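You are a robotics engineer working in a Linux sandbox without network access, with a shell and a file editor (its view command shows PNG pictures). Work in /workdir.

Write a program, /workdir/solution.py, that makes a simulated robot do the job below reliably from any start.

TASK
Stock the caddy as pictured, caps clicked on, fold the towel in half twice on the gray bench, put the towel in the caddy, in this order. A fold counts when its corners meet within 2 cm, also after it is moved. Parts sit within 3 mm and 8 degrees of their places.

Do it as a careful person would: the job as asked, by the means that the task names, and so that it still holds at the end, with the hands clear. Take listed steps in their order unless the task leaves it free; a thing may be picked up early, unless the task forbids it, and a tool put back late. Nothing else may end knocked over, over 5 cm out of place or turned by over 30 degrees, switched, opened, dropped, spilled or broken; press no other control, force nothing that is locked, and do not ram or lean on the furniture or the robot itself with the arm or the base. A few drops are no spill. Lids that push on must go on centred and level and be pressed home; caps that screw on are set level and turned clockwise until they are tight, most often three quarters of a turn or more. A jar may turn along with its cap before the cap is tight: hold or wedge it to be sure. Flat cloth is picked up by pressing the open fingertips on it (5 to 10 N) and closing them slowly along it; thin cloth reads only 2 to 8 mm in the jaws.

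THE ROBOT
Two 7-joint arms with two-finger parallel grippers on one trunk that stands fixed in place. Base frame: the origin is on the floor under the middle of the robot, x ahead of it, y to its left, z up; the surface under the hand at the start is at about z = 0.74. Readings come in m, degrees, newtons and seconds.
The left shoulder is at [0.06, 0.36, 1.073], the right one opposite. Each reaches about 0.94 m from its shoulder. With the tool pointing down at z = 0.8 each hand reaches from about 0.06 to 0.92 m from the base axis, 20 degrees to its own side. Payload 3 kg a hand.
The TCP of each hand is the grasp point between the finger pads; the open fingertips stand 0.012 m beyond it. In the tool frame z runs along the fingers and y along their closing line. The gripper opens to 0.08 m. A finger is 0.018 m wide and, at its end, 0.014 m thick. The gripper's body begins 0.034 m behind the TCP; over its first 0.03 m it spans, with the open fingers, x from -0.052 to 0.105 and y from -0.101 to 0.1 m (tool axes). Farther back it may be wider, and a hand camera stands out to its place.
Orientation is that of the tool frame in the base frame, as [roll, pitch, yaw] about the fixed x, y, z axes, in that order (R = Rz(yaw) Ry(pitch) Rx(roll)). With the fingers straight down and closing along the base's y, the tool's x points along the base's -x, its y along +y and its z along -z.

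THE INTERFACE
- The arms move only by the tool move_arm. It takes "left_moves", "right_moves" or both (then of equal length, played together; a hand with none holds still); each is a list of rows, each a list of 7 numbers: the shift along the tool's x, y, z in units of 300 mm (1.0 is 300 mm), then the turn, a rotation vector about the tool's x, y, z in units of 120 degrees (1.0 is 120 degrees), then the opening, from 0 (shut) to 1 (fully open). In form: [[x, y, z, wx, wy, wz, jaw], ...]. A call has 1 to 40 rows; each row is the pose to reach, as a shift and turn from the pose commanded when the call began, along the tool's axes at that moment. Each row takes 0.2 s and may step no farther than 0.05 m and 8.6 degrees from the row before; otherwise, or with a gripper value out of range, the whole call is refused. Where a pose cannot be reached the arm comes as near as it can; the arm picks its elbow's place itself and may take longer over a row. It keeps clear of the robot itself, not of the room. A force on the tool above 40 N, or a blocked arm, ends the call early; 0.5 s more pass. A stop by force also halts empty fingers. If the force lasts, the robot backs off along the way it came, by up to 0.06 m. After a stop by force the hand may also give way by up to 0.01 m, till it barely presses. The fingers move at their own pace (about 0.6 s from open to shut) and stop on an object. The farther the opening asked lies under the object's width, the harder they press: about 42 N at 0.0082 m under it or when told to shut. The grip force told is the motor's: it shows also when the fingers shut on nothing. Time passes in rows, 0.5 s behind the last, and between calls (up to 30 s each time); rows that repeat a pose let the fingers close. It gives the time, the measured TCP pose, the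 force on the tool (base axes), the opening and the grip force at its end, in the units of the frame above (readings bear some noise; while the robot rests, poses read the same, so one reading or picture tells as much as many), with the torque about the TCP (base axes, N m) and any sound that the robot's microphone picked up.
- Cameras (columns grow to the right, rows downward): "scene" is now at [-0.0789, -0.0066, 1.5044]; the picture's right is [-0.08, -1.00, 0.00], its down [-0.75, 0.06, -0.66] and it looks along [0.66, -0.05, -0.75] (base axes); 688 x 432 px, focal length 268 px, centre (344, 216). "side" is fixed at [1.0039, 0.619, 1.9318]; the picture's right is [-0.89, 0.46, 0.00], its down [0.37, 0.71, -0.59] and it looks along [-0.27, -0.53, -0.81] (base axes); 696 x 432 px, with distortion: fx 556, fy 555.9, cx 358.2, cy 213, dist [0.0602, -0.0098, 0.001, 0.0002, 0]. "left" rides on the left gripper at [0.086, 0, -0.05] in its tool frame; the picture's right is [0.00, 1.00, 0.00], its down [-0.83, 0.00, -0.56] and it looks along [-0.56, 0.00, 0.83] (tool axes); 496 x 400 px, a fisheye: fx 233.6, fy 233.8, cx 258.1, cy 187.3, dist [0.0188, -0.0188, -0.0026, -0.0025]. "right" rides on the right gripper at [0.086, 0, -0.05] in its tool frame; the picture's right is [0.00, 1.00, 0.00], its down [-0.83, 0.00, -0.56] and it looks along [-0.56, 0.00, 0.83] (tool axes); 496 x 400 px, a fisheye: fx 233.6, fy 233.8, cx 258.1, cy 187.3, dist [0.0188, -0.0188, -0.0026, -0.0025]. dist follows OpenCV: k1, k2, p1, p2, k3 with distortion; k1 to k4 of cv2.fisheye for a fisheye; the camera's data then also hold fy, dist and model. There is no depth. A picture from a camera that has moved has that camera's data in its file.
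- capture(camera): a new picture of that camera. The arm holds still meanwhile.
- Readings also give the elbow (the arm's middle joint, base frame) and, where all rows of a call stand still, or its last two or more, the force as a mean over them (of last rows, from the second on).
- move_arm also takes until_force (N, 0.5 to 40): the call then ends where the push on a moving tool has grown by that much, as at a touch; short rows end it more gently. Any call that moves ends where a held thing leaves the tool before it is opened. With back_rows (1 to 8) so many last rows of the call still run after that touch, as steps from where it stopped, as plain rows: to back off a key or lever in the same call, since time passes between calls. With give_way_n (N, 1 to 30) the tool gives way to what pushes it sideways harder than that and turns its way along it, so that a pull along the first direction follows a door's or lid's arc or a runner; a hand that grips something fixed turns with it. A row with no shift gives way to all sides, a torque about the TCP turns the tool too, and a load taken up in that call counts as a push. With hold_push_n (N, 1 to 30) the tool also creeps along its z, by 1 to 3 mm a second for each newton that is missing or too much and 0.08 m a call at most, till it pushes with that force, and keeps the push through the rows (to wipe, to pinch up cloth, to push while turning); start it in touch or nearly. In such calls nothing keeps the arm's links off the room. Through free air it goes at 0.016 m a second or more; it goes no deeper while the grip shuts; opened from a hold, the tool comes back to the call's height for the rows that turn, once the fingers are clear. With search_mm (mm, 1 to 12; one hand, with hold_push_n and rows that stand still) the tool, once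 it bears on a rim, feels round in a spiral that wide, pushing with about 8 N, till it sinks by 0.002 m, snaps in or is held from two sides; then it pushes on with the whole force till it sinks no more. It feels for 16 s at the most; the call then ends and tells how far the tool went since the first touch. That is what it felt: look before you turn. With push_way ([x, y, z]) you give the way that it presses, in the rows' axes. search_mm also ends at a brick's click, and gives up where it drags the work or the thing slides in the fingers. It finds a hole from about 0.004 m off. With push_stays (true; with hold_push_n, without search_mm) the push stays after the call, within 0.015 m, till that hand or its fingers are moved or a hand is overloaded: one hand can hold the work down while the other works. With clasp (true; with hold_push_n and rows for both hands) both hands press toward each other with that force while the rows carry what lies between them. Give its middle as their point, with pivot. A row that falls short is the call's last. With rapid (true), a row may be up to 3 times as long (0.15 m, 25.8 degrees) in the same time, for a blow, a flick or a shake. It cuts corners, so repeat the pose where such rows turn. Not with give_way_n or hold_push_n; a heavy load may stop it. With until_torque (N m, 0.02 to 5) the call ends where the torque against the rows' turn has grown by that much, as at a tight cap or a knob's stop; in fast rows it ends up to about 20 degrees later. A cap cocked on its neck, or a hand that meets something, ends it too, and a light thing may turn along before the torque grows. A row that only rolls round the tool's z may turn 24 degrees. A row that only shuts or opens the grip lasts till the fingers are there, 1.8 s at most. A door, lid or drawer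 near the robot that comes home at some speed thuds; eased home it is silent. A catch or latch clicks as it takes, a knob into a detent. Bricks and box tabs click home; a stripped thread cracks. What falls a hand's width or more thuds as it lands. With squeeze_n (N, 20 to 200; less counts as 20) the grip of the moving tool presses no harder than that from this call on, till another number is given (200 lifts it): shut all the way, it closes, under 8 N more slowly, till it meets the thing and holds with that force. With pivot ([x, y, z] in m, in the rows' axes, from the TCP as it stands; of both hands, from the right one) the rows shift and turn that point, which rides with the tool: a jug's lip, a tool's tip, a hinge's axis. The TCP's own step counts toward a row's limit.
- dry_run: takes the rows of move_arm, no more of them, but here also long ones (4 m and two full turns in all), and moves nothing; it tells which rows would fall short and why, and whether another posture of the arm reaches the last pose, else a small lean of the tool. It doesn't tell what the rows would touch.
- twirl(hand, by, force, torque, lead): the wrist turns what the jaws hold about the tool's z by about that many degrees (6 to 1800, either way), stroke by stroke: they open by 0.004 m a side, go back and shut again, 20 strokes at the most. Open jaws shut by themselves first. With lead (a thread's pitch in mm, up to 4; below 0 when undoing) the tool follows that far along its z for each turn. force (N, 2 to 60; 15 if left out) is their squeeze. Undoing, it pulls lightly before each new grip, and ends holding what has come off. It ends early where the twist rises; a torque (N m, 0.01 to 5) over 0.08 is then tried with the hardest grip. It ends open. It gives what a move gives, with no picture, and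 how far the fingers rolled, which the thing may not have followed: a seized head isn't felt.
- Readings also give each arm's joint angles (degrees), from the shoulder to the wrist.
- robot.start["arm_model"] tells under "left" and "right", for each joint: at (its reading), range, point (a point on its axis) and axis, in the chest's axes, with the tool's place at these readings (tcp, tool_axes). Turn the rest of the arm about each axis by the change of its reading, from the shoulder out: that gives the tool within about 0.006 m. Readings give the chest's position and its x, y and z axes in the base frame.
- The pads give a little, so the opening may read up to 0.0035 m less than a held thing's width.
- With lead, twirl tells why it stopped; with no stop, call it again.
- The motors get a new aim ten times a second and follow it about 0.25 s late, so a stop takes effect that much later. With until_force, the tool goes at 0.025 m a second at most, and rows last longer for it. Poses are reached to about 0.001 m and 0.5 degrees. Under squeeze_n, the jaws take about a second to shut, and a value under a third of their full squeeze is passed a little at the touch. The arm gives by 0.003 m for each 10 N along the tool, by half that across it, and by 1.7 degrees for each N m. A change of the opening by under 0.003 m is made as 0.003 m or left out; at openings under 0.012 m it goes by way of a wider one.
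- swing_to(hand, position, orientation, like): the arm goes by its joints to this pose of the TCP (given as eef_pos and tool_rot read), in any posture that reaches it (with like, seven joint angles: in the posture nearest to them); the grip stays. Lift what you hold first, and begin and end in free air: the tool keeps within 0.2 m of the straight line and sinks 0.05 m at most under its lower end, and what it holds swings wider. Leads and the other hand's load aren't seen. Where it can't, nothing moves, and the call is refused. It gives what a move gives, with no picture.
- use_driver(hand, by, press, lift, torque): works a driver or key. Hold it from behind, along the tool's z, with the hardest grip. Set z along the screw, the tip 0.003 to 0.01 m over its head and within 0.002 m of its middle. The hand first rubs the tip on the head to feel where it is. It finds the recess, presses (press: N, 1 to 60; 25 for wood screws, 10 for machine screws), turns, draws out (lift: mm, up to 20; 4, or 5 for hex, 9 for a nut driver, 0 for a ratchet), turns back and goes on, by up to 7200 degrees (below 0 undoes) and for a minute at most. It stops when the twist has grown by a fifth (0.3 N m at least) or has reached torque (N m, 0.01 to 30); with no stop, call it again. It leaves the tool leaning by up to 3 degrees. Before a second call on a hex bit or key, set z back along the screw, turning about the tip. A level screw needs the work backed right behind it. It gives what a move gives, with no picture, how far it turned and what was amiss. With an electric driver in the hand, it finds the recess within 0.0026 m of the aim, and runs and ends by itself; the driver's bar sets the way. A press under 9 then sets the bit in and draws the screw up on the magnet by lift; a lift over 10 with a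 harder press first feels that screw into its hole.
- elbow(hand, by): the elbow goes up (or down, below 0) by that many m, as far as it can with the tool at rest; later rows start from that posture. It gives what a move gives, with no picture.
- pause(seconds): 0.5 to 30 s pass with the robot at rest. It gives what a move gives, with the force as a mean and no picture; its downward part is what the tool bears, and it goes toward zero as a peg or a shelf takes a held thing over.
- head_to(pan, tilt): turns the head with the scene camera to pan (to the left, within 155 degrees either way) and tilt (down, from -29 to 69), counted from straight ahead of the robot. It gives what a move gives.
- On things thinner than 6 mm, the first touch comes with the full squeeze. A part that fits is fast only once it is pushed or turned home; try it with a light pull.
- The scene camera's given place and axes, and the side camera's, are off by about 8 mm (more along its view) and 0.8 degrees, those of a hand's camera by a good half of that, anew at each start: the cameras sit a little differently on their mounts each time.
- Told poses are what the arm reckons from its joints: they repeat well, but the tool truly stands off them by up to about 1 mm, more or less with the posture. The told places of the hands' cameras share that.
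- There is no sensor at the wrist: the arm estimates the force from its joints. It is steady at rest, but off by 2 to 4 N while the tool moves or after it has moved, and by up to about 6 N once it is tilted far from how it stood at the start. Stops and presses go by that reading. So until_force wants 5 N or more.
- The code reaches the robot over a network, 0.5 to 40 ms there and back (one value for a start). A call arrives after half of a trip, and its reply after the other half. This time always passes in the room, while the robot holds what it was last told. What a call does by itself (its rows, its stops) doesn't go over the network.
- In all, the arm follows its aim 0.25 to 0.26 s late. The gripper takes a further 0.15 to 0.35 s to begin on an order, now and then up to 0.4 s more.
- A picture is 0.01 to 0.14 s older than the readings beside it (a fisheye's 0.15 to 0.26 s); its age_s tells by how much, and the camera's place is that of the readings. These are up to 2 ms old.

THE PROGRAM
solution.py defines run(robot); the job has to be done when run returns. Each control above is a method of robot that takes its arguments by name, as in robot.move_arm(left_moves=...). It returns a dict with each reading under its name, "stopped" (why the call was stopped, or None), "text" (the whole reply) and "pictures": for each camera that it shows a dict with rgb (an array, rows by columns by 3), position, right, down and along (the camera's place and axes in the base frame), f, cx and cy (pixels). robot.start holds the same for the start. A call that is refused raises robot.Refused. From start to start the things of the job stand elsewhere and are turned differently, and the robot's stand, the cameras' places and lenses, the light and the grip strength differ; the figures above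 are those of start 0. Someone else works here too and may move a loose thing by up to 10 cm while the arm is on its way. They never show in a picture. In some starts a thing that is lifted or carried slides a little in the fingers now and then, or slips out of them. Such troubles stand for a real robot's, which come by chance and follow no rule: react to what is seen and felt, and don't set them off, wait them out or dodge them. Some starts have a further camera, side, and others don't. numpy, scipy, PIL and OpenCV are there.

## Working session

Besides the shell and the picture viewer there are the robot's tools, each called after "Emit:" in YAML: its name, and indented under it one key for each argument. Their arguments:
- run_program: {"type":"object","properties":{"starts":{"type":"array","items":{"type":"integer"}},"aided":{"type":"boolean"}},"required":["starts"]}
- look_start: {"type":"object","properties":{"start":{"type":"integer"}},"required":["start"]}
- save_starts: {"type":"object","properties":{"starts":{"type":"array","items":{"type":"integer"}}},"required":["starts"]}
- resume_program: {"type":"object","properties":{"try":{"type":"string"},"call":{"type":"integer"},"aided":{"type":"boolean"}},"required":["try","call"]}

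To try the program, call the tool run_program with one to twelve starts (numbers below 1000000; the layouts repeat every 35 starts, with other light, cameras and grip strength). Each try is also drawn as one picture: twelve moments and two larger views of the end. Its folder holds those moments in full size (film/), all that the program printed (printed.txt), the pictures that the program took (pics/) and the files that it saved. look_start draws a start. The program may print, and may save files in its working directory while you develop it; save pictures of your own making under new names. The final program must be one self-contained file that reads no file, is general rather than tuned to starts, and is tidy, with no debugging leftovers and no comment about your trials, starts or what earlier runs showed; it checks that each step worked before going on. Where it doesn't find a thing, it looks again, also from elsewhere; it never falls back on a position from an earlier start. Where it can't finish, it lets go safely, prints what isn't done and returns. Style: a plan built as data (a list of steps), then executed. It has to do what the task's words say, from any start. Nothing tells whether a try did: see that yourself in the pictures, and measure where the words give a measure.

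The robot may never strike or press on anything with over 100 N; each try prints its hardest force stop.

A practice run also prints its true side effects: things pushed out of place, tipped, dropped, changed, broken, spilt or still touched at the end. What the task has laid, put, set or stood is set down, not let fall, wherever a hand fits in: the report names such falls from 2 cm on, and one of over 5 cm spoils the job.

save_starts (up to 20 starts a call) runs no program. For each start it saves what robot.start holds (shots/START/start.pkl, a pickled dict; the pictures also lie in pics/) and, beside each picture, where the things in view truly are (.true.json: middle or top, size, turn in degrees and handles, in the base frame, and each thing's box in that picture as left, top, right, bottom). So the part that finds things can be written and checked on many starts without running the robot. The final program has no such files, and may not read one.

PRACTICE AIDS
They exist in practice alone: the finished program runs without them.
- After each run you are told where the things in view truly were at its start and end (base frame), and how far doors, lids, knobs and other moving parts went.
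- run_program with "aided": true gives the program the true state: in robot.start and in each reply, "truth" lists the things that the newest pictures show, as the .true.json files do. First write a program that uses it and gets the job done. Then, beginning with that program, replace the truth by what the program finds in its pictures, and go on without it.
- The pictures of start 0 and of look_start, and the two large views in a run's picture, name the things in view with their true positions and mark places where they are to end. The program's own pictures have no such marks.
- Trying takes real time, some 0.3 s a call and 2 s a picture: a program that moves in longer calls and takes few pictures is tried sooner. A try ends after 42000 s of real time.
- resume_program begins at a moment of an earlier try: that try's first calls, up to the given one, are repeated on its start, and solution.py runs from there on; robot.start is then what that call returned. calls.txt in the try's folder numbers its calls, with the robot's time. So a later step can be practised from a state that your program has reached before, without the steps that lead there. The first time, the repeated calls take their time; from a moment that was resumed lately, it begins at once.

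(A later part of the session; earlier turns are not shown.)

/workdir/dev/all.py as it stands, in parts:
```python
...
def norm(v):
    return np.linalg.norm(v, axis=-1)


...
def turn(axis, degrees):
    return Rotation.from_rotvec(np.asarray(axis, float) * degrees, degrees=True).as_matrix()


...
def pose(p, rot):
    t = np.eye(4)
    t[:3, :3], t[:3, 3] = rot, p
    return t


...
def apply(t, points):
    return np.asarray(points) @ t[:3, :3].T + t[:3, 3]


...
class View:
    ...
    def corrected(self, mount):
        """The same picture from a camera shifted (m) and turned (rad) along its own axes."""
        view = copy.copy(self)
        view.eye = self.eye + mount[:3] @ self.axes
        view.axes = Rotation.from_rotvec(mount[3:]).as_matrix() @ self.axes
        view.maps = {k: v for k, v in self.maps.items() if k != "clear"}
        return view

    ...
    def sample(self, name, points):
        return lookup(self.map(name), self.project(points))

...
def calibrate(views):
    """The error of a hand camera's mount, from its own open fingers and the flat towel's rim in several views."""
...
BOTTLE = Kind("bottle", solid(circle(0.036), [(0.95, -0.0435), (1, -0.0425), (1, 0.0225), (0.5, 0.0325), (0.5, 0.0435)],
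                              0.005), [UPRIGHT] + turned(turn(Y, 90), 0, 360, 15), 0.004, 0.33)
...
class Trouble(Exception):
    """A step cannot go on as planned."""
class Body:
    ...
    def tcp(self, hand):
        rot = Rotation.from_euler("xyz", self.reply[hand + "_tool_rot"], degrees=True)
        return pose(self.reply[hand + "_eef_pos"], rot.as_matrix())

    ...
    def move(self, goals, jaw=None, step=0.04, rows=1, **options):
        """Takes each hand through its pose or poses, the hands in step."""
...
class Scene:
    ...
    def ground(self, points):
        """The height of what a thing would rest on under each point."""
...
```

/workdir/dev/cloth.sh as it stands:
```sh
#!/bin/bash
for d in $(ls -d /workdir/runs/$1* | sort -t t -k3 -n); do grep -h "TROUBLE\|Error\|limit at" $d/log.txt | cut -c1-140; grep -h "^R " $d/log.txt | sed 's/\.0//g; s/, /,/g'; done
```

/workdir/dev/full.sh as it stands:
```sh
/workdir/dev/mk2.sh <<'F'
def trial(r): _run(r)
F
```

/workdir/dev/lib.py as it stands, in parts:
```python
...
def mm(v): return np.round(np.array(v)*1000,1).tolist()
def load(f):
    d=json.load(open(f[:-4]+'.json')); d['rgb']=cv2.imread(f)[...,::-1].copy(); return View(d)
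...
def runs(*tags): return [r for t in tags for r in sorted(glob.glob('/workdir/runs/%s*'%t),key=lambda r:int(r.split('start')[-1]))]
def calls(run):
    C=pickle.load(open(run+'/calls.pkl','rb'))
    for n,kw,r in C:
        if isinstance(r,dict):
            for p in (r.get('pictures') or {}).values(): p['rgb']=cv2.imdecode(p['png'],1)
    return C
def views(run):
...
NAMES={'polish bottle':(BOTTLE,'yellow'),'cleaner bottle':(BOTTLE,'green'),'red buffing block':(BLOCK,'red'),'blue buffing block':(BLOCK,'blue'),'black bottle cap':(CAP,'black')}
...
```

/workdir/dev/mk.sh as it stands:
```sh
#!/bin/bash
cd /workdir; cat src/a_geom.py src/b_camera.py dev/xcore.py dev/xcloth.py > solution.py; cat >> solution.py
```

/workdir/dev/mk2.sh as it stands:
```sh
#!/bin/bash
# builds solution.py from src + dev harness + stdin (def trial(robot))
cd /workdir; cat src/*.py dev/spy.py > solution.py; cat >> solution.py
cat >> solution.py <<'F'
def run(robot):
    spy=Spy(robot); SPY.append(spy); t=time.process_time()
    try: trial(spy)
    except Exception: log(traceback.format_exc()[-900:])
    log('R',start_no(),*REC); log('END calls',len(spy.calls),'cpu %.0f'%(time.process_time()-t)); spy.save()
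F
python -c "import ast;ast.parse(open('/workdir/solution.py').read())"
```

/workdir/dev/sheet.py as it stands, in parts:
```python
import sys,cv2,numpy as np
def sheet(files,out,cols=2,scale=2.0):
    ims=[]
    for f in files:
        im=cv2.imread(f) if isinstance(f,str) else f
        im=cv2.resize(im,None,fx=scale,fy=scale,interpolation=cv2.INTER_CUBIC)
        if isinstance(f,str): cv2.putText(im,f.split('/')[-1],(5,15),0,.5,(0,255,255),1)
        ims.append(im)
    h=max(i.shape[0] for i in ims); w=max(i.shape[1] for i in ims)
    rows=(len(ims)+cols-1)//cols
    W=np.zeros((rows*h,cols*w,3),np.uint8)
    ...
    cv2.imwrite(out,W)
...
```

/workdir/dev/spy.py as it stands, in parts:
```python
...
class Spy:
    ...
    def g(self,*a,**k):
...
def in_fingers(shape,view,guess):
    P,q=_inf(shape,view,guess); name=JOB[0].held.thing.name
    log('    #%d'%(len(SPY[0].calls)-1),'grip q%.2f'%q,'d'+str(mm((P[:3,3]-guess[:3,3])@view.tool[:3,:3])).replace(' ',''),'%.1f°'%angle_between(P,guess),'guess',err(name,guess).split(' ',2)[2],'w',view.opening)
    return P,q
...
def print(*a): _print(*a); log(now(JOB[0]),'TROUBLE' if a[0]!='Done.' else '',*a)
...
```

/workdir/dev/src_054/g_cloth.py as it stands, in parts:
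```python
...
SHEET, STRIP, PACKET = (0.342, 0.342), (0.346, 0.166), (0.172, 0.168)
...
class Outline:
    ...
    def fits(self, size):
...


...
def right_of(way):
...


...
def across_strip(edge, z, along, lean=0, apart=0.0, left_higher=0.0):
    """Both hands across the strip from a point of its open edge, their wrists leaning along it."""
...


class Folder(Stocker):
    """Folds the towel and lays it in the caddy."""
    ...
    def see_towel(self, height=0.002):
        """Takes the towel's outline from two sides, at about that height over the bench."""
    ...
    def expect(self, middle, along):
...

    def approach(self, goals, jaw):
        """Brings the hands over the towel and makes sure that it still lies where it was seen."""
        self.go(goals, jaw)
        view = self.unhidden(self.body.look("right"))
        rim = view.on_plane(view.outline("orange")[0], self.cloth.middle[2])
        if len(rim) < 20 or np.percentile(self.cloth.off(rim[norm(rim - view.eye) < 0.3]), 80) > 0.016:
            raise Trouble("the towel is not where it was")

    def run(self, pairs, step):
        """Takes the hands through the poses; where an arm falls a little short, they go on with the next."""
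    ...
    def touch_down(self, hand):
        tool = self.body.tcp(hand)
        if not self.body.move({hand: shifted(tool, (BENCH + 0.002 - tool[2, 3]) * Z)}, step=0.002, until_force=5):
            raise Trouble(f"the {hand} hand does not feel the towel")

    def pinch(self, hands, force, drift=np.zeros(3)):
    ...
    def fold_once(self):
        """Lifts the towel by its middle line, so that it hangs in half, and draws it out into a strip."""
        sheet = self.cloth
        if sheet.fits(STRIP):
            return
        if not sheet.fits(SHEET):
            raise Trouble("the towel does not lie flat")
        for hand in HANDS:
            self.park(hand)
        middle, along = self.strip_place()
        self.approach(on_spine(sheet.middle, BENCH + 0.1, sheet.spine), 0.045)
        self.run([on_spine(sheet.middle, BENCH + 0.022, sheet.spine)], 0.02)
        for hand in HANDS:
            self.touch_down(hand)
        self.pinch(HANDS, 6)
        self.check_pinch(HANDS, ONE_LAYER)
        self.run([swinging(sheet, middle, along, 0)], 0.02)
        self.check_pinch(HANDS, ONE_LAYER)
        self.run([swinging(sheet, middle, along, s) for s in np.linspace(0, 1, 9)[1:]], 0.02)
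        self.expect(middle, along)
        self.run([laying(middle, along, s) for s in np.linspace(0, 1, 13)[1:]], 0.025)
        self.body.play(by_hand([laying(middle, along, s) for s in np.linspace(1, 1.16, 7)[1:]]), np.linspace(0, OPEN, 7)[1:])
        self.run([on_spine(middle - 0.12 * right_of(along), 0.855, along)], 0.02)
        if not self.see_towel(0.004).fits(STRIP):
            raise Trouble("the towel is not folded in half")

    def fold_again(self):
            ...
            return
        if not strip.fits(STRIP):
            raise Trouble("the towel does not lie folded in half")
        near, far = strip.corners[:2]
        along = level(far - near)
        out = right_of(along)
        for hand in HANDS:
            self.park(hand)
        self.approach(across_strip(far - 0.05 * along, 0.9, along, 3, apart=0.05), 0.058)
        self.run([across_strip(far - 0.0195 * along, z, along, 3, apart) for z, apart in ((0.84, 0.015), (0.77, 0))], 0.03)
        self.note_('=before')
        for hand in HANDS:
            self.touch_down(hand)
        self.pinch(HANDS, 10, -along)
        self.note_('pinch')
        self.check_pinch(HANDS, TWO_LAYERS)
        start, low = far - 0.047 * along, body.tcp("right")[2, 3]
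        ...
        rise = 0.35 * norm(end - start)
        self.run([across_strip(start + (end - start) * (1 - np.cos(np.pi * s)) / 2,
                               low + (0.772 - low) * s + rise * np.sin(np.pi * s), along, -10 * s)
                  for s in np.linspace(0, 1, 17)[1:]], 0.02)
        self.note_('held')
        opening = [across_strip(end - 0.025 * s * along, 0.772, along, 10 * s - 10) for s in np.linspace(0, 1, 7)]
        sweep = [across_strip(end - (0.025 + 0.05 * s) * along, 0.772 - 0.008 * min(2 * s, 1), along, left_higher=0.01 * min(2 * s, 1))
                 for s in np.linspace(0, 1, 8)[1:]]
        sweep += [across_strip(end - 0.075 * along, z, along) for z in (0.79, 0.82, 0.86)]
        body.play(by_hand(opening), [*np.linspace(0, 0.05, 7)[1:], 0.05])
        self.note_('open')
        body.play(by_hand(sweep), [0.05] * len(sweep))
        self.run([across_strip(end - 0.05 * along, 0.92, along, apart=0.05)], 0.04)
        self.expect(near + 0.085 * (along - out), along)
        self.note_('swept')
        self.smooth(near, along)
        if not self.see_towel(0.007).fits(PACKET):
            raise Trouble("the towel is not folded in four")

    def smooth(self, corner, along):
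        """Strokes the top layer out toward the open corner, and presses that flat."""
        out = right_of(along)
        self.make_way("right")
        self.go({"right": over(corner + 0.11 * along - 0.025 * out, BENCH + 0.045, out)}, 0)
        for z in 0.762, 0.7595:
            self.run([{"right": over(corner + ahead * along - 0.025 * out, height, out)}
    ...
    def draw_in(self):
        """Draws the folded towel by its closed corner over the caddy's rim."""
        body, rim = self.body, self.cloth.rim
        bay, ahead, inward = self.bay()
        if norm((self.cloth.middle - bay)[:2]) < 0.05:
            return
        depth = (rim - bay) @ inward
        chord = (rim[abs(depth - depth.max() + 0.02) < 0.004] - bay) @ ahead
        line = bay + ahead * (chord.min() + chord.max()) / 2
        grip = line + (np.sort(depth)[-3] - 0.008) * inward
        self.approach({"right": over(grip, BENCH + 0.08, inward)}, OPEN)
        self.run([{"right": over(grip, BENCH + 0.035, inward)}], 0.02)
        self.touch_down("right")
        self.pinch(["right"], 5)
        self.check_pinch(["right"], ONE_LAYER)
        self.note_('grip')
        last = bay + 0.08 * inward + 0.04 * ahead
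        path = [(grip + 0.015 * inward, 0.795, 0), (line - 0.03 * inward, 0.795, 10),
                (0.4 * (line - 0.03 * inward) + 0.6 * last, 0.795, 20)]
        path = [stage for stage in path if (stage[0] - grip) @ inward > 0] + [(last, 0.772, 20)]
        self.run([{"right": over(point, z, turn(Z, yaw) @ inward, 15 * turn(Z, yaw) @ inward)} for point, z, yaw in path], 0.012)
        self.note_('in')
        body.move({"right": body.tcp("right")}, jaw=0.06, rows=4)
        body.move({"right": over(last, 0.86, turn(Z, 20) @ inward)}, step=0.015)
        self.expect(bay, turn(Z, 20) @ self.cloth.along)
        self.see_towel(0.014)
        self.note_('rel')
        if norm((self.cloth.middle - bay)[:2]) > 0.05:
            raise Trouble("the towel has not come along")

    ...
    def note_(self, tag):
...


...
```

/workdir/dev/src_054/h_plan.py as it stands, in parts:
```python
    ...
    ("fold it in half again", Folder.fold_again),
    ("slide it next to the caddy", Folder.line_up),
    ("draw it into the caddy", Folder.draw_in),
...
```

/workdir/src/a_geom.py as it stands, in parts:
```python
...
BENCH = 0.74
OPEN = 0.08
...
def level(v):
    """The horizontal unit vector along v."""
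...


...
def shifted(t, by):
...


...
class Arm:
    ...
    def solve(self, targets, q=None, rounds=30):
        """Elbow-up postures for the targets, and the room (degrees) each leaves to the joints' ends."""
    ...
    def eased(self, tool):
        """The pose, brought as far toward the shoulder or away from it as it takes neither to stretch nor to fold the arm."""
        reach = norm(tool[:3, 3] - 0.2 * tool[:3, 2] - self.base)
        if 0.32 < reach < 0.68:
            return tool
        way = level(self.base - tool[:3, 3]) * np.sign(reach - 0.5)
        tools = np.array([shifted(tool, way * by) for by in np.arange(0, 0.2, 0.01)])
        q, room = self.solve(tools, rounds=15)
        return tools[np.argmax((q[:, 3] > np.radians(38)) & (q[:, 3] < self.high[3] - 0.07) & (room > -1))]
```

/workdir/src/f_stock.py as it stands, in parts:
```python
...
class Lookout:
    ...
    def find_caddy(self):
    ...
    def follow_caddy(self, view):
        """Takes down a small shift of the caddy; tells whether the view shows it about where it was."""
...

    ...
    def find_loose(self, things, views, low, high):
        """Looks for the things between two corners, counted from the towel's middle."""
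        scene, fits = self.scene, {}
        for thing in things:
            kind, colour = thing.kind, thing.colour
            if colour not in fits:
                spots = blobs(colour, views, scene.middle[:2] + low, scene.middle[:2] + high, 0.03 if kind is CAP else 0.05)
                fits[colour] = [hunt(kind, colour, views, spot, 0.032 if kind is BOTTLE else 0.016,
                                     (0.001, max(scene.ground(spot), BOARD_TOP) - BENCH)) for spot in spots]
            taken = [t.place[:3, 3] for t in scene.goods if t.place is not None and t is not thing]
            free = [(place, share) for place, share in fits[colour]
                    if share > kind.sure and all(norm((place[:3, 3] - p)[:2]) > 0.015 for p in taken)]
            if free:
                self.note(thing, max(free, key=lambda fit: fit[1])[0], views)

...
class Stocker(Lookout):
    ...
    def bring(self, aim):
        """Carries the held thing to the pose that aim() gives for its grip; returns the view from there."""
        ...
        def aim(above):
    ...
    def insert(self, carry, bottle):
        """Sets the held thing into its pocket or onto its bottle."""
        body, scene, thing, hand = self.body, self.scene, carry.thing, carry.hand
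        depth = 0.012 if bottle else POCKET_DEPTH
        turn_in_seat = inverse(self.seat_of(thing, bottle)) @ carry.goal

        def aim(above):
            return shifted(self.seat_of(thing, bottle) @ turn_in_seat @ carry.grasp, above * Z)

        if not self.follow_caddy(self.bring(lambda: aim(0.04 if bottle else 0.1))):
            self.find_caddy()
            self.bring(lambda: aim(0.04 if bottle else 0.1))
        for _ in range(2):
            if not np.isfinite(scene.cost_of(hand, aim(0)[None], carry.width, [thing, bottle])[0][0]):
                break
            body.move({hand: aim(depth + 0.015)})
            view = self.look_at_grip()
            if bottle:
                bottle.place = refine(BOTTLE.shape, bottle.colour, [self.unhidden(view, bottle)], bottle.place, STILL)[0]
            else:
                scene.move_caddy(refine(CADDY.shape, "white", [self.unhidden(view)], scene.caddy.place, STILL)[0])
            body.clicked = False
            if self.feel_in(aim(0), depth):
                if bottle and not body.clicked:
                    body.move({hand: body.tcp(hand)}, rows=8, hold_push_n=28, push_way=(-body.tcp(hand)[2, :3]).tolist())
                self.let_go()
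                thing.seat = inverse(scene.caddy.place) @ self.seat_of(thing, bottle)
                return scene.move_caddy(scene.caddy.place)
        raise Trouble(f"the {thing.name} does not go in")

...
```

```bash
cd /workdir && dev/cloth.sh 05[234] | grep "^R"; ls runs | grep -v "^0[45]" | sed 's/_start.*//' | uniq -c | tr '\n' ' '
```

```text
R 1 strip[-30,0]@15 f1[-9,3 -11,5] pinch[b-0,1 w7.2,3.4] held[b-3,2 w6.7,3] open[b-2,4 91,-19 -4,-1 -8,6 z6,20 M102] slid[-1,2 -11,-1 -8,6 z17,16 M19] grip w3.4 in w3.4 rel[2,-3 -6,-12 -6,0 z4,13 M19] END[2,-4 -10,-8 -8,2 z9,15 M20]
R 7 strip[-30,60]@15 f1[-10,-2 -9,-1] pinch[b6,4 w8.5,4.4] held[b-4,1 w3.7,3.7] open[b-4,2 7,-5 3,-13 -10,-2 z23,23 M28] swept[b-4,2 -1,-5 -11,-10 -10,-2 z15,6 M17] iron[-3,-5 -11,-10 -10,-2 z13,6 M16] iron[-6,-6 -9,-10 -9,-1 z12,5 M14] flap[-6,-6 -9,-11 -9,-1 z11,5 M14] slid[-7,-5 -10,-9 -9,-2 z11,5 M15] grip w3.2 in w3.2 rel[1,-10 -2,-16 -2,-5 z6,4 M16] END[2,-10 -1,-16 -3,-3 z12,5 M17]
R 8 strip[-10,60]@10 f1[-10,2 -12,3] pinch[b6,1 w8,4.2] held[b-6,-1 w5.6,3.6] open[b-5,1 4,2 -8,-4 -11,3 z18,6 M22] slid[1,1 -8,-4 -11,3 z14,5 M18] grip w3.6 in w3.6 rel[3,-4 -5,-10 -7,-2 z2,5 M12] END[6,-5 -5,-10 -11,-0 z13,5 M21]
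R 18
R 19 strip[-30,60]@15 f1[-7,2 -9,7] pinch[b4,2 w7,3.8] held[b-7,-1 w4.7,3.6] open[b-7,1 15,2 3,-0 -9,6 z26,26 M35] swept[b-7,1 0,3 -11,1 -9,6 z19,4 M19] iron[-2,3 -11,1 -9,6 z15,4 M15] iron[-5,4 -11,2 -8,6 z13,4 M14] flap[-5,4 -11,2 -8,6 z12,4 M14] slid[-5,4 -11,2 -8,6 z12,4 M13]
R 21 strip[-20,0]@10 f1[-8,1 -11,4] pinch[b4,3 w11,3.2] held[b-6,4 w10.1,3.2] open[b-6,3 2,3 -3,1 -10,4 z22,21 M24] swept[b-6,4 -3,4 -13,3 -10,3 z16,3 M17] iron[-5,4 -13,3 -10,3 z13,3 M14] iron[-6,4 -13,3 -10,3 z11,4 M14] flap[-6,5 -14,3 -10,4 z11,4 M15] slid[-6,4 -13,3 -10,4 z12,4 M14]
R 29
R 29
R 29 strip[-70,20]@30 f1[-6,-1 -8,4] pinch[b2,4 w7,4.2] held[b-5,5 w4.8,3.8] open[b-6,5 10,-2 4,-8 -8,4 z23,20 M29] swept[b-6,5 1,-2 -6,-6 -8,4 z17,4 M18] iron[-0,-1 -6,-6 -8,4 z15,4 M16] iron[-2,-1 -5,-5 -8,4 z12,4 M13] flap[-3,-2 -6,-6 -9,3 z12,4 M13] slid[-3,-1 -6,-5 -8,3 z12,4 M12]
R 30 strip[-40,20]@20 f1[-8,1 -8,5] pinch[b3,-2 w6.4,3.7] held[b-4,-3 w4.8,3.7] open[b-4,-3 65,-2 3,7 -8,5 z10,23 M73] swept[b-50,-16 49,16 -11,5 -9,2 z37,17 M70] iron[6,20 -9,5 -9,2 z14,19 M27] iron[4,19 -8,5 -9,2 z16,19 M27] flap[4,19 -8,5 -9,2 z16,19 M27] slid[10,17 -7,8 -7,4 z15,19 M25]
      1 003       1 004       1 005       1 006       5 007       2 008       1 009       2 010       1 011       4 012       3 013       2 014       6 015       3 016       3 017       3 018       4 019       3 020       4 021       4 022       5 023       4 024       4 025       4 026       3 027       4 028       4 029       4 030       4 031       4 032       8 033       6 034      12 035       6 036       6 037       3 038      12 039 
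```

```bash
cd /workdir && cat dev/pics.py; cat > /tmp/t3.py <<'E'
exec(open('/workdir/dev/lib.py').read())
for tag in('054_start30','054_start1','054_start19'):
    C=pickle.load(open([r for r in runs(tag) if r.endswith(tag)][0]+'/calls.pkl','rb'))
    k=[i for i,(n,kw,r) in enumerate(C) if kw.get('hold_push_n')==10 and 'left_moves' in kw][0]
    print(tag,k)
    for i in range(k-6,k+16):
        n,kw,r=C[i]
        if n=='capture':
            t=[t for t in r.get('truth') or [] if t['name']=='towel']
            print(' ',i,kw['camera'],[mm(c) for c in t[0]['own_corners']] if t else None)
        elif isinstance(r,dict) and 'right_eef_pos' in r and i>=k-2: print(' ',i,n,'R',mm(r['right_eef_pos']),r['right_gripper_width'],'L',mm(r['left_eef_pos']),r['left_gripper_width'])
print(t)
E
python /tmp/t3.py | sed 's/\.0\b//g; s/, /,/g'
```

```text
import sys,pickle,glob,cv2
sys.path.insert(0,'/workdir/dev')
from sheet import sheet
cols,scale=int(sys.argv[1]),float(sys.argv[2]); ims=[]
for a in sys.argv[3:]:
    tag,st,nos=a.split('/'); run=glob.glob('/workdir/runs/%s*start%s'%(tag,st))[0]; C=pickle.load(open(run+'/calls.pkl','rb'))
    if '-' in nos: lo,hi=map(int,nos.split('-')); N=[i for i in range(lo,min(hi+1,len(C))) if C[i][0]=='capture']
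    else: N=map(int,nos.split(','))
    for i in N:
        for p in C[i][2]['pictures'].values():
            im=cv2.imdecode(p['png'],1)[...,::-1].copy(); cv2.putText(im,'%s#%d'%(st,i),(3,14),0,.5,(0,255,255),1); ims.append(im)
sheet(ims,'/workdir/dev/a.png',cols,scale)
054_start30 281
  277 right [[678,-40,741],[356,-160,741],[350,-167,742],[671,-44,743]]
  279 move_arm R [649,-22.1,770] 0.0575 L [607.2,65,756.8] 0.058
  280 move_arm R [649.3,-22.1,766.4] 0.0575 L [607.3,65,756.8] 0.058
  281 move_arm R [625,-29.9,754.4] 0.0037 L [585,52.6,755.7] 0.0064
  282 move_arm R [390,-126.4,769.7] 0.0037 L [348.4,-38,768.8] 0.0048
  283 move_arm R [371.5,-135.6,771.1] 0.0497 L [328.3,-45.8,770.9] 0.0499
  284 move_arm R [324.4,-152.1,859.5] 0.0497 L [282.2,-63,860.3] 0.0499
  285 move_arm R [365.5,-190,920.3] 0.0497 L [286.7,-10.5,919.2] 0.0499
  286 move_arm R [364.9,-190.2,920.4] 0.0497 L [377.2,499.6,1054] 0.08
  287 move_arm R [443.8,-101,784.6] 0 L [377.2,499.4,1054.1] 0.08
  288 move_arm R [342.2,-141.8,785.2] 0 L [377.4,499.5,1054.1] 0.08
  289 move_arm R [342.1,-141.2,785.3] 0 L [377.5,499.4,1054] 0.08
  290 move_arm R [354.5,-146.2,784.3] 0 L [377.2,499.3,1054.2] 0.08
  291 move_arm R [354.6,-145.9,757.5] 0 L [377.4,499.3,1054.1] 0.08
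  292 move_arm R [354.5,-145.9,756.7] 0 L [377.4,499.4,1054] 0.08
  293 move_arm R [355.3,-146.5,813.3] 0 L [378.1,499.2,1054] 0.08
  294 move_arm R [426.9,-26.1,961.1] 0.08 L [377.6,499.6,1054.1] 0.08
  295 pause R [426.9,-26,961.6] 0.08 L [377.6,499.5,1054.1] 0.08
  296 right [[314,-179,757],[303,-163,741],[295,-168,742],[297,-171,760]]
054_start1 303
  299 right [[689,-224,741],[359,-315,741],[350,-323,742],[681,-229,743]]
  301 move_arm R [661.3,-206,770.1] 0.0578 L [626,-115.1,757] 0.0576
  302 move_arm R [661.3,-205.9,765.1] 0.0578 L [626.1,-115.2,757.1] 0.0576
  303 move_arm R [636.2,-211.9,754.1] 0.0034 L [602.5,-126.1,756] 0.0072
  304 move_arm R [394.1,-286.3,768.7] 0.003 L [360.3,-194.3,767.6] 0.0067
  305 move_arm R [373.3,-292.8,772.1] 0.0496 L [339,-200.6,771.5] 0.0498
  306 move_arm R [326.1,-308.2,791.7] 0.0496 L [290.4,-216.1,819.9] 0.0498
  307 move_arm R [325.9,-308.1,791.7] 0.0496 L [293,-203.2,844.7] 0.0498
  308 move_arm R [326,-308,791.6] 0.0496 L [293.6,-202.4,930.5] 0.0498
  309 move_arm R [326,-308,791.8] 0.0496 L [293.2,-202.5,930.4] 0.0498
  310 move_arm R [326,-307.9,791.8] 0.0496 L [293.2,-202.5,930.3] 0.0498
  311 move_arm R [326,-307.9,791.8] 0.0496 L [377.1,500.2,1049] 0.0798
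  312 swing_to R [326,-308.1,791.8] 0.0496 L [380.6,499.8,1050.5] 0.0798
  313 move_arm R [326,-307.9,791.7] 0.0496 L [379.2,499.7,1049.4] 0.0798
  314 move_arm R [325.9,-308,792.9] 0.0796 L [379.3,499.7,1049.4] 0.0798
  315 move_arm R [325.8,-308,792.9] 0.0796 L [379.3,499.6,1049.4] 0.0798
  316 swing_to R [379.7,-500.3,1050.4] 0.0796 L [379.2,499.8,1049.4] 0.0798
  317 move_arm R [380.2,-499.2,1049.3] 0.0796 L [379.2,499.9,1049.4] 0.0798
  318 move_arm R [521.9,-165.7,962] 0.0796 L [379.3,500.1,1049.4] 0.0798
054_start19 264
  260 right [[726,-195,741],[396,-284,741],[389,-293,742],[720,-199,743]]
  262 move_arm R [699.4,-175.7,770.7] 0.058 L [664,-84.7,757.2] 0.0578
  263 move_arm R [700.2,-175.7,755.1] 0.058 L [664.2,-84.5,757.3] 0.058
  264 move_arm R [674.8,-182.9,754.7] 0.0038 L [640.5,-94.3,756.6] 0.007
  265 move_arm R [432.7,-256.2,767.3] 0.0036 L [399.3,-165.1,768.4] 0.0047
  266 move_arm R [412.1,-263.7,771.9] 0.05 L [376.8,-172,770.4] 0.0494
  267 move_arm R [364.8,-276.1,859.2] 0.05 L [329.6,-184.9,839] 0.0494
  268 move_arm R [401.7,-318.3,920.5] 0.05 L [338.9,-130.4,919] 0.0494
  269 move_arm R [401.7,-318.2,920.3] 0.05 L [381.3,500.1,1049.3] 0.0794
  270 swing_to R [401.8,-318.3,920.3] 0.05 L [380.1,499.8,1050.2] 0.0794
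  271 move_arm R [401.7,-318.2,920.3] 0.05 L [379.9,500,1050.1] 0.0794
  272 move_arm R [487.3,-235.6,785.7] 0 L [379.9,500,1050] 0.0794
  273 move_arm R [383,-267.4,784.8] 0 L [380.1,500,1050] 0.0794
  274 move_arm R [383.1,-266.5,785.1] 0 L [380,499.9,1050] 0.0794
  275 move_arm R [394.2,-272.5,784.8] 0 L [379.8,499.9,1050.1] 0.0794
  276 move_arm R [394.5,-272.9,757.8] 0 L [379.8,500,1050] 0.0794
  277 move_arm R [394.6,-272.6,757.2] 0 L [379.7,500,1050.1] 0.0794
  278 move_arm R [394.2,-272.8,813.7] 0 L [380,499.8,1050] 0.0794
  279 move_arm R [475.7,-157.2,961.3] 0.08 L [379.7,500,1050.1] 0.0794
[{'name': 'towel','centre': [0.533,-0.167,0.742],'corners': [[0.344,-0.132,0.755],[0.389,-0.293,0.742],[0.726,-0.195,0.741],[0.67,-0.039,0.751]],'top_z': 0.757,'own_corners': [[0.726,-0.195,0.741],[0.396,-0.284,0.741],[0.389,-0.293,0.742],[0.72,-0.199,0.743]],'lies_open': 0.54}]
```

```bash
cd /workdir && cat > dev/ed.py <<'E'
def sub(f,a,b,n=1):
    f='/workdir/'+f; s=open(f).read(); assert s.count(a)==n,(f,a[:60],s.count(a))
    open(f,'w').write(s.replace(a,b))
E
python - <<'E'
exec(open('/workdir/dev/ed.py').read())
sub('src/a_geom.py','''        if 0.32 < reach < 0.68:
            return tool
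        way = level(self.base - tool[:3, 3]) * np.sign(reach - 0.5)
        tools = np.array([shifted(tool, way * by) for by in np.arange(0, 0.2, 0.01)])
        q, room = self.solve(tools, rounds=15)
        return tools[np.argmax((q[:, 3] > np.radians(38)) & (q[:, 3] < self.high[3] - 0.07) & (room > -1))]
''','''        inward = level(self.base - tool[:3, 3])
        if reach < 0.68:
            return shifted(tool, inward * min(reach - 0.3, 0))
        tools = np.array([shifted(tool, inward * by) for by in np.arange(0, 0.2, 0.01)])
        q, room = self.solve(tools, rounds=15)
        return tools[np.argmax((q[:, 3] > np.radians(38)) & (room > -1))]
''')
G='src/g_cloth.py'
sub(G,'''    def approach(self, goals, jaw):
        """Brings the hands over the towel and makes sure that it still lies where it was seen."""''','''    def approach(self, goals, jaw, slack):
        """Brings the hands over the towel and makes sure that it still lies where it was seen, within the slack."""''')
sub(G,'80) > 0.016:','80) > slack:')
sub(G,'sheet.spine), 0.045)','sheet.spine), 0.045, 0.015)')
sub(G,'apart=0.05), 0.058)','apart=0.05), 0.058, 0.02)')
sub(G,'inward)}, OPEN)','inward)}, OPEN, 0.04)')
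sub(G,'''        tool = self.body.tcp(hand)
        if not self.body.move({hand: shifted(tool, (BENCH + 0.002 - tool[2, 3]) * Z)}, step=0.002, until_force=5):
            raise Trouble(f"the {hand} hand does not feel the towel")
''','''        """Lowers the fingertips onto the towel; a touch that is felt too high up has to be felt again."""
        for _ in range(4):
            tool = self.body.tcp(hand)
            if not self.body.move({hand: shifted(tool, (BENCH + 0.002 - tool[2, 3]) * Z)}, step=0.002, until_force=5):
                break
            tip = self.body.tcp(hand)[:3, 3]
            if tip[2] - self.scene.ground(tip) < 0.0195 or tool[2, 3] - tip[2] < 0.002:
                return
        raise Trouble(f"the {hand} hand does not feel the towel")
''')
sub(G,'''        sweep += [across_strip(end - 0.075 * along, z, along) for z in (0.79, 0.82, 0.86)]
''','')
sub(G,'''        self.run([across_strip(end - 0.05 * along, 0.92, along, apart=0.05)], 0.04)
        self.expect(near + 0.085 * (along - out), along)
        self.note_('swept')
        self.smooth(near, along)
        if not self.see_towel(0.007).fits(PACKET):
            raise Trouble("the towel is not folded in four")

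    def smooth(self, corner, along):
        """Strokes the top layer out toward the open corner, and presses that flat."""
        out = right_of(along)
''','''        self.expect(near + 0.085 * (along - out), along)
        self.run([across_strip(end + ahead * along, z, along, apart=apart)
                  for ahead, z, apart in ((-0.075, 0.785, 0), (-0.05, 0.815, 0), (0.04, 0.92, 0.05))], 0.03)
        self.note_('swept')
        if not self.see_towel(0.007).fits(PACKET):
            raise Trouble("the towel is not folded in four")

    def smooth(self):
        """Strokes the top layer out toward the open corner, and presses that flat."""
        corner, along = self.cloth.corners[0], self.cloth.along
        out = right_of(along)
''')
sub('src/h_plan.py','''    ("slide it next''','''    ("stroke it flat", Folder.smooth),
    ("slide it next''')
sub('src/f_stock.py','''        if not self.follow_caddy(self.bring(lambda: aim(0.04 if bottle else 0.1))):
            self.find_caddy()
            self.bring(lambda: aim(0.04 if bottle else 0.1))
''','''        def over_caddy():
            return shifted(aim(0.04), 0) if bottle else shifted(aim(0.1), 0.04 * scene.caddy.place[:3, 0])

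        if not self.follow_caddy(self.bring(over_caddy)):
            self.find_caddy()
            self.bring(over_caddy)
'''.replace('shifted(aim(0.04), 0)','aim(0.04)'))
sub('src/f_stock.py','''            body.move({hand: aim(depth + 0.015)})
''','''            body.move({hand: [aim(body.tcp(hand)[2, 3] - aim(0)[2, 3]), aim(depth + 0.015)]})
''')
sub('dev/spy.py',"'grip q%.2f'%q","'grip g%.2f'%q")
E
grep -n "def find_loose" -A16 src/f_stock.py | head -5; cat > /tmp/t4.py <<'E'
exec(open('/workdir/dev/lib.py').read())
V,C=views(runs('054_start18')[0])
print([ (v.no,v.hand) for v in V if 100<v.no<150])
E
python /tmp/t4.py; grep -n "SURVEY" runs/054_start18/log.txt | cut -c1-200
```

```text
145:    def find_loose(self, things, views, low, high):
146-        """Looks for the things between two corners, counted from the towel's middle."""
147-        scene, fits = self.scene, {}
148-        for thing in things:
149-            kind, colour = thing.kind, thing.colour
[(106, 'right'), (113, 'left'), (115, 'right'), (118, 'left'), (120, 'right'), (123, 'left'), (125, 'right'), (128, 'left'), (130, 'right'), (133, 'left'), (135, 'right'), (138, 'left'), (140, 'right'), (144, 'left')]
1:#31 t33 SURVEY polish bottle e[1.4,-1.0,0.0] t90/90±0 | cleaner bottle e[0.2,-0.1,0.2] t90/89±0 | first cap e[0.5,-0.4,-0.4] t0/0 | second cap e[0.6,-0.2,0.0] t90/90 | red block e[0.5,-0.0,-0.6] t0/
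6:#72 t100 SURVEY polish bottle e[1.5,0.3,0.0] t90/90±0 | cleaner bottle e[0.4,-0.0,0.3] t90/89±0 | first cap e[0.5,-0.4,-0.3] t0/0 | second cap e[0.5,-0.0,0.0] t90/90 | red block e[0.3,-0.0,-0.5] t0/
17:#140 t222 SURVEY polish bottle e[235.4,556.5,741.4] t90/90±0 | cleaner bottle None±0 | first cap e[0.5,-0.6,-0.3] t0/0 | second cap e[0.5,-0.2,0.0] t90/90 | red block e[0.3,-0.2,-0.5] t0/0 | blue b
23:#196 t312 SURVEY polish bottle None±0 | cleaner bottle e[0.4,-0.5,-0.5] t0/0 y1±180 | first cap e[0.4,-0.5,-0.2] t0/0 | second cap e[0.4,-0.1,0.0] t90/90 | red block e[0.2,-0.1,-0.4] t0/0 | blue bl
```

```bash
cd /workdir && cat > /tmp/t4.py <<'E'
exec(open('/workdir/dev/lib.py').read())
import collections
S=collections.defaultdict(list)
for run in runs('050','051','054')[::2]:
    V,C=views(run); L=[v for v in V if v.hand=='left'][:6]; M=calibrate(L); L=[v.corrected(M) for v in L][:3]
    for t in L[0].truth:
        if t['name'] in NAMES and 'bottle' in t['name'] and 'cap' not in t['name']:
            P=pose(t['centre'],turn(Z,t['yaw']-90)@turn(Y,t['tilt'])); pts=apply(P,BOTTLE.shape.cloud*[.5,.5,.9])
            for col in('yellow','green'): S[t['name'][:3],col].append(round(float(np.mean([v.sample(col,pts).mean() for v in L])),2))
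for k in S: print(k,sorted(S[k]))
E
python /tmp/t4.py
```

```text
('pol', 'yellow') [0.29, 0.3, 0.5, 0.5, 0.52, 0.56, 0.67, 0.75, 0.78, 0.82, 0.89, 0.9, 0.91, 0.97, 0.98]
('pol', 'green') [0.0, 0.0, 0.0, 0.0, 0.0, 0.0, 0.0, 0.0, 0.0, 0.0, 0.0, 0.0, 0.0, 0.0, 0.01]
('cle', 'yellow') [0.0, 0.0, 0.0, 0.0, 0.0, 0.0, 0.0, 0.0, 0.0, 0.0, 0.0, 0.01, 0.01, 0.01, 0.01]
('cle', 'green') [0.58, 0.65, 0.65, 0.74, 0.76, 0.79, 0.81, 0.9, 0.9, 0.9, 0.91, 0.91, 0.91, 0.93, 0.98]
```

```bash
cd /workdir && python - <<'E'
exec(open('/workdir/dev/ed.py').read())
sub('src/f_stock.py','''            free = [(place, share) for place, share in fits[colour]
                    if share > kind.sure and all(norm((place[:3, 3] - p)[:2]) > 0.015 for p in taken)]
''','''            free = [(place, share) for place, share in fits[colour]
                    if share > kind.sure and all(norm((place[:3, 3] - p)[:2]) > 0.015 for p in taken)
                    and any(view.sample(colour, apply(place, 0.6 * kind.shape.cloud)).mean() > 0.1 for view in views)]
''')
sub('dev/brief.sh',"float((re.search(r' q([\\d.]+)',l) or [0,1])[1])<.4","float((re.search(r' q([\\d.]+)',l) or [0,1])[1])<.4 or float((re.search(r' g([\\d.]+)',l) or [0,0])[1])>.15")
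E
dev/full.sh
```

```text
(no output)
```

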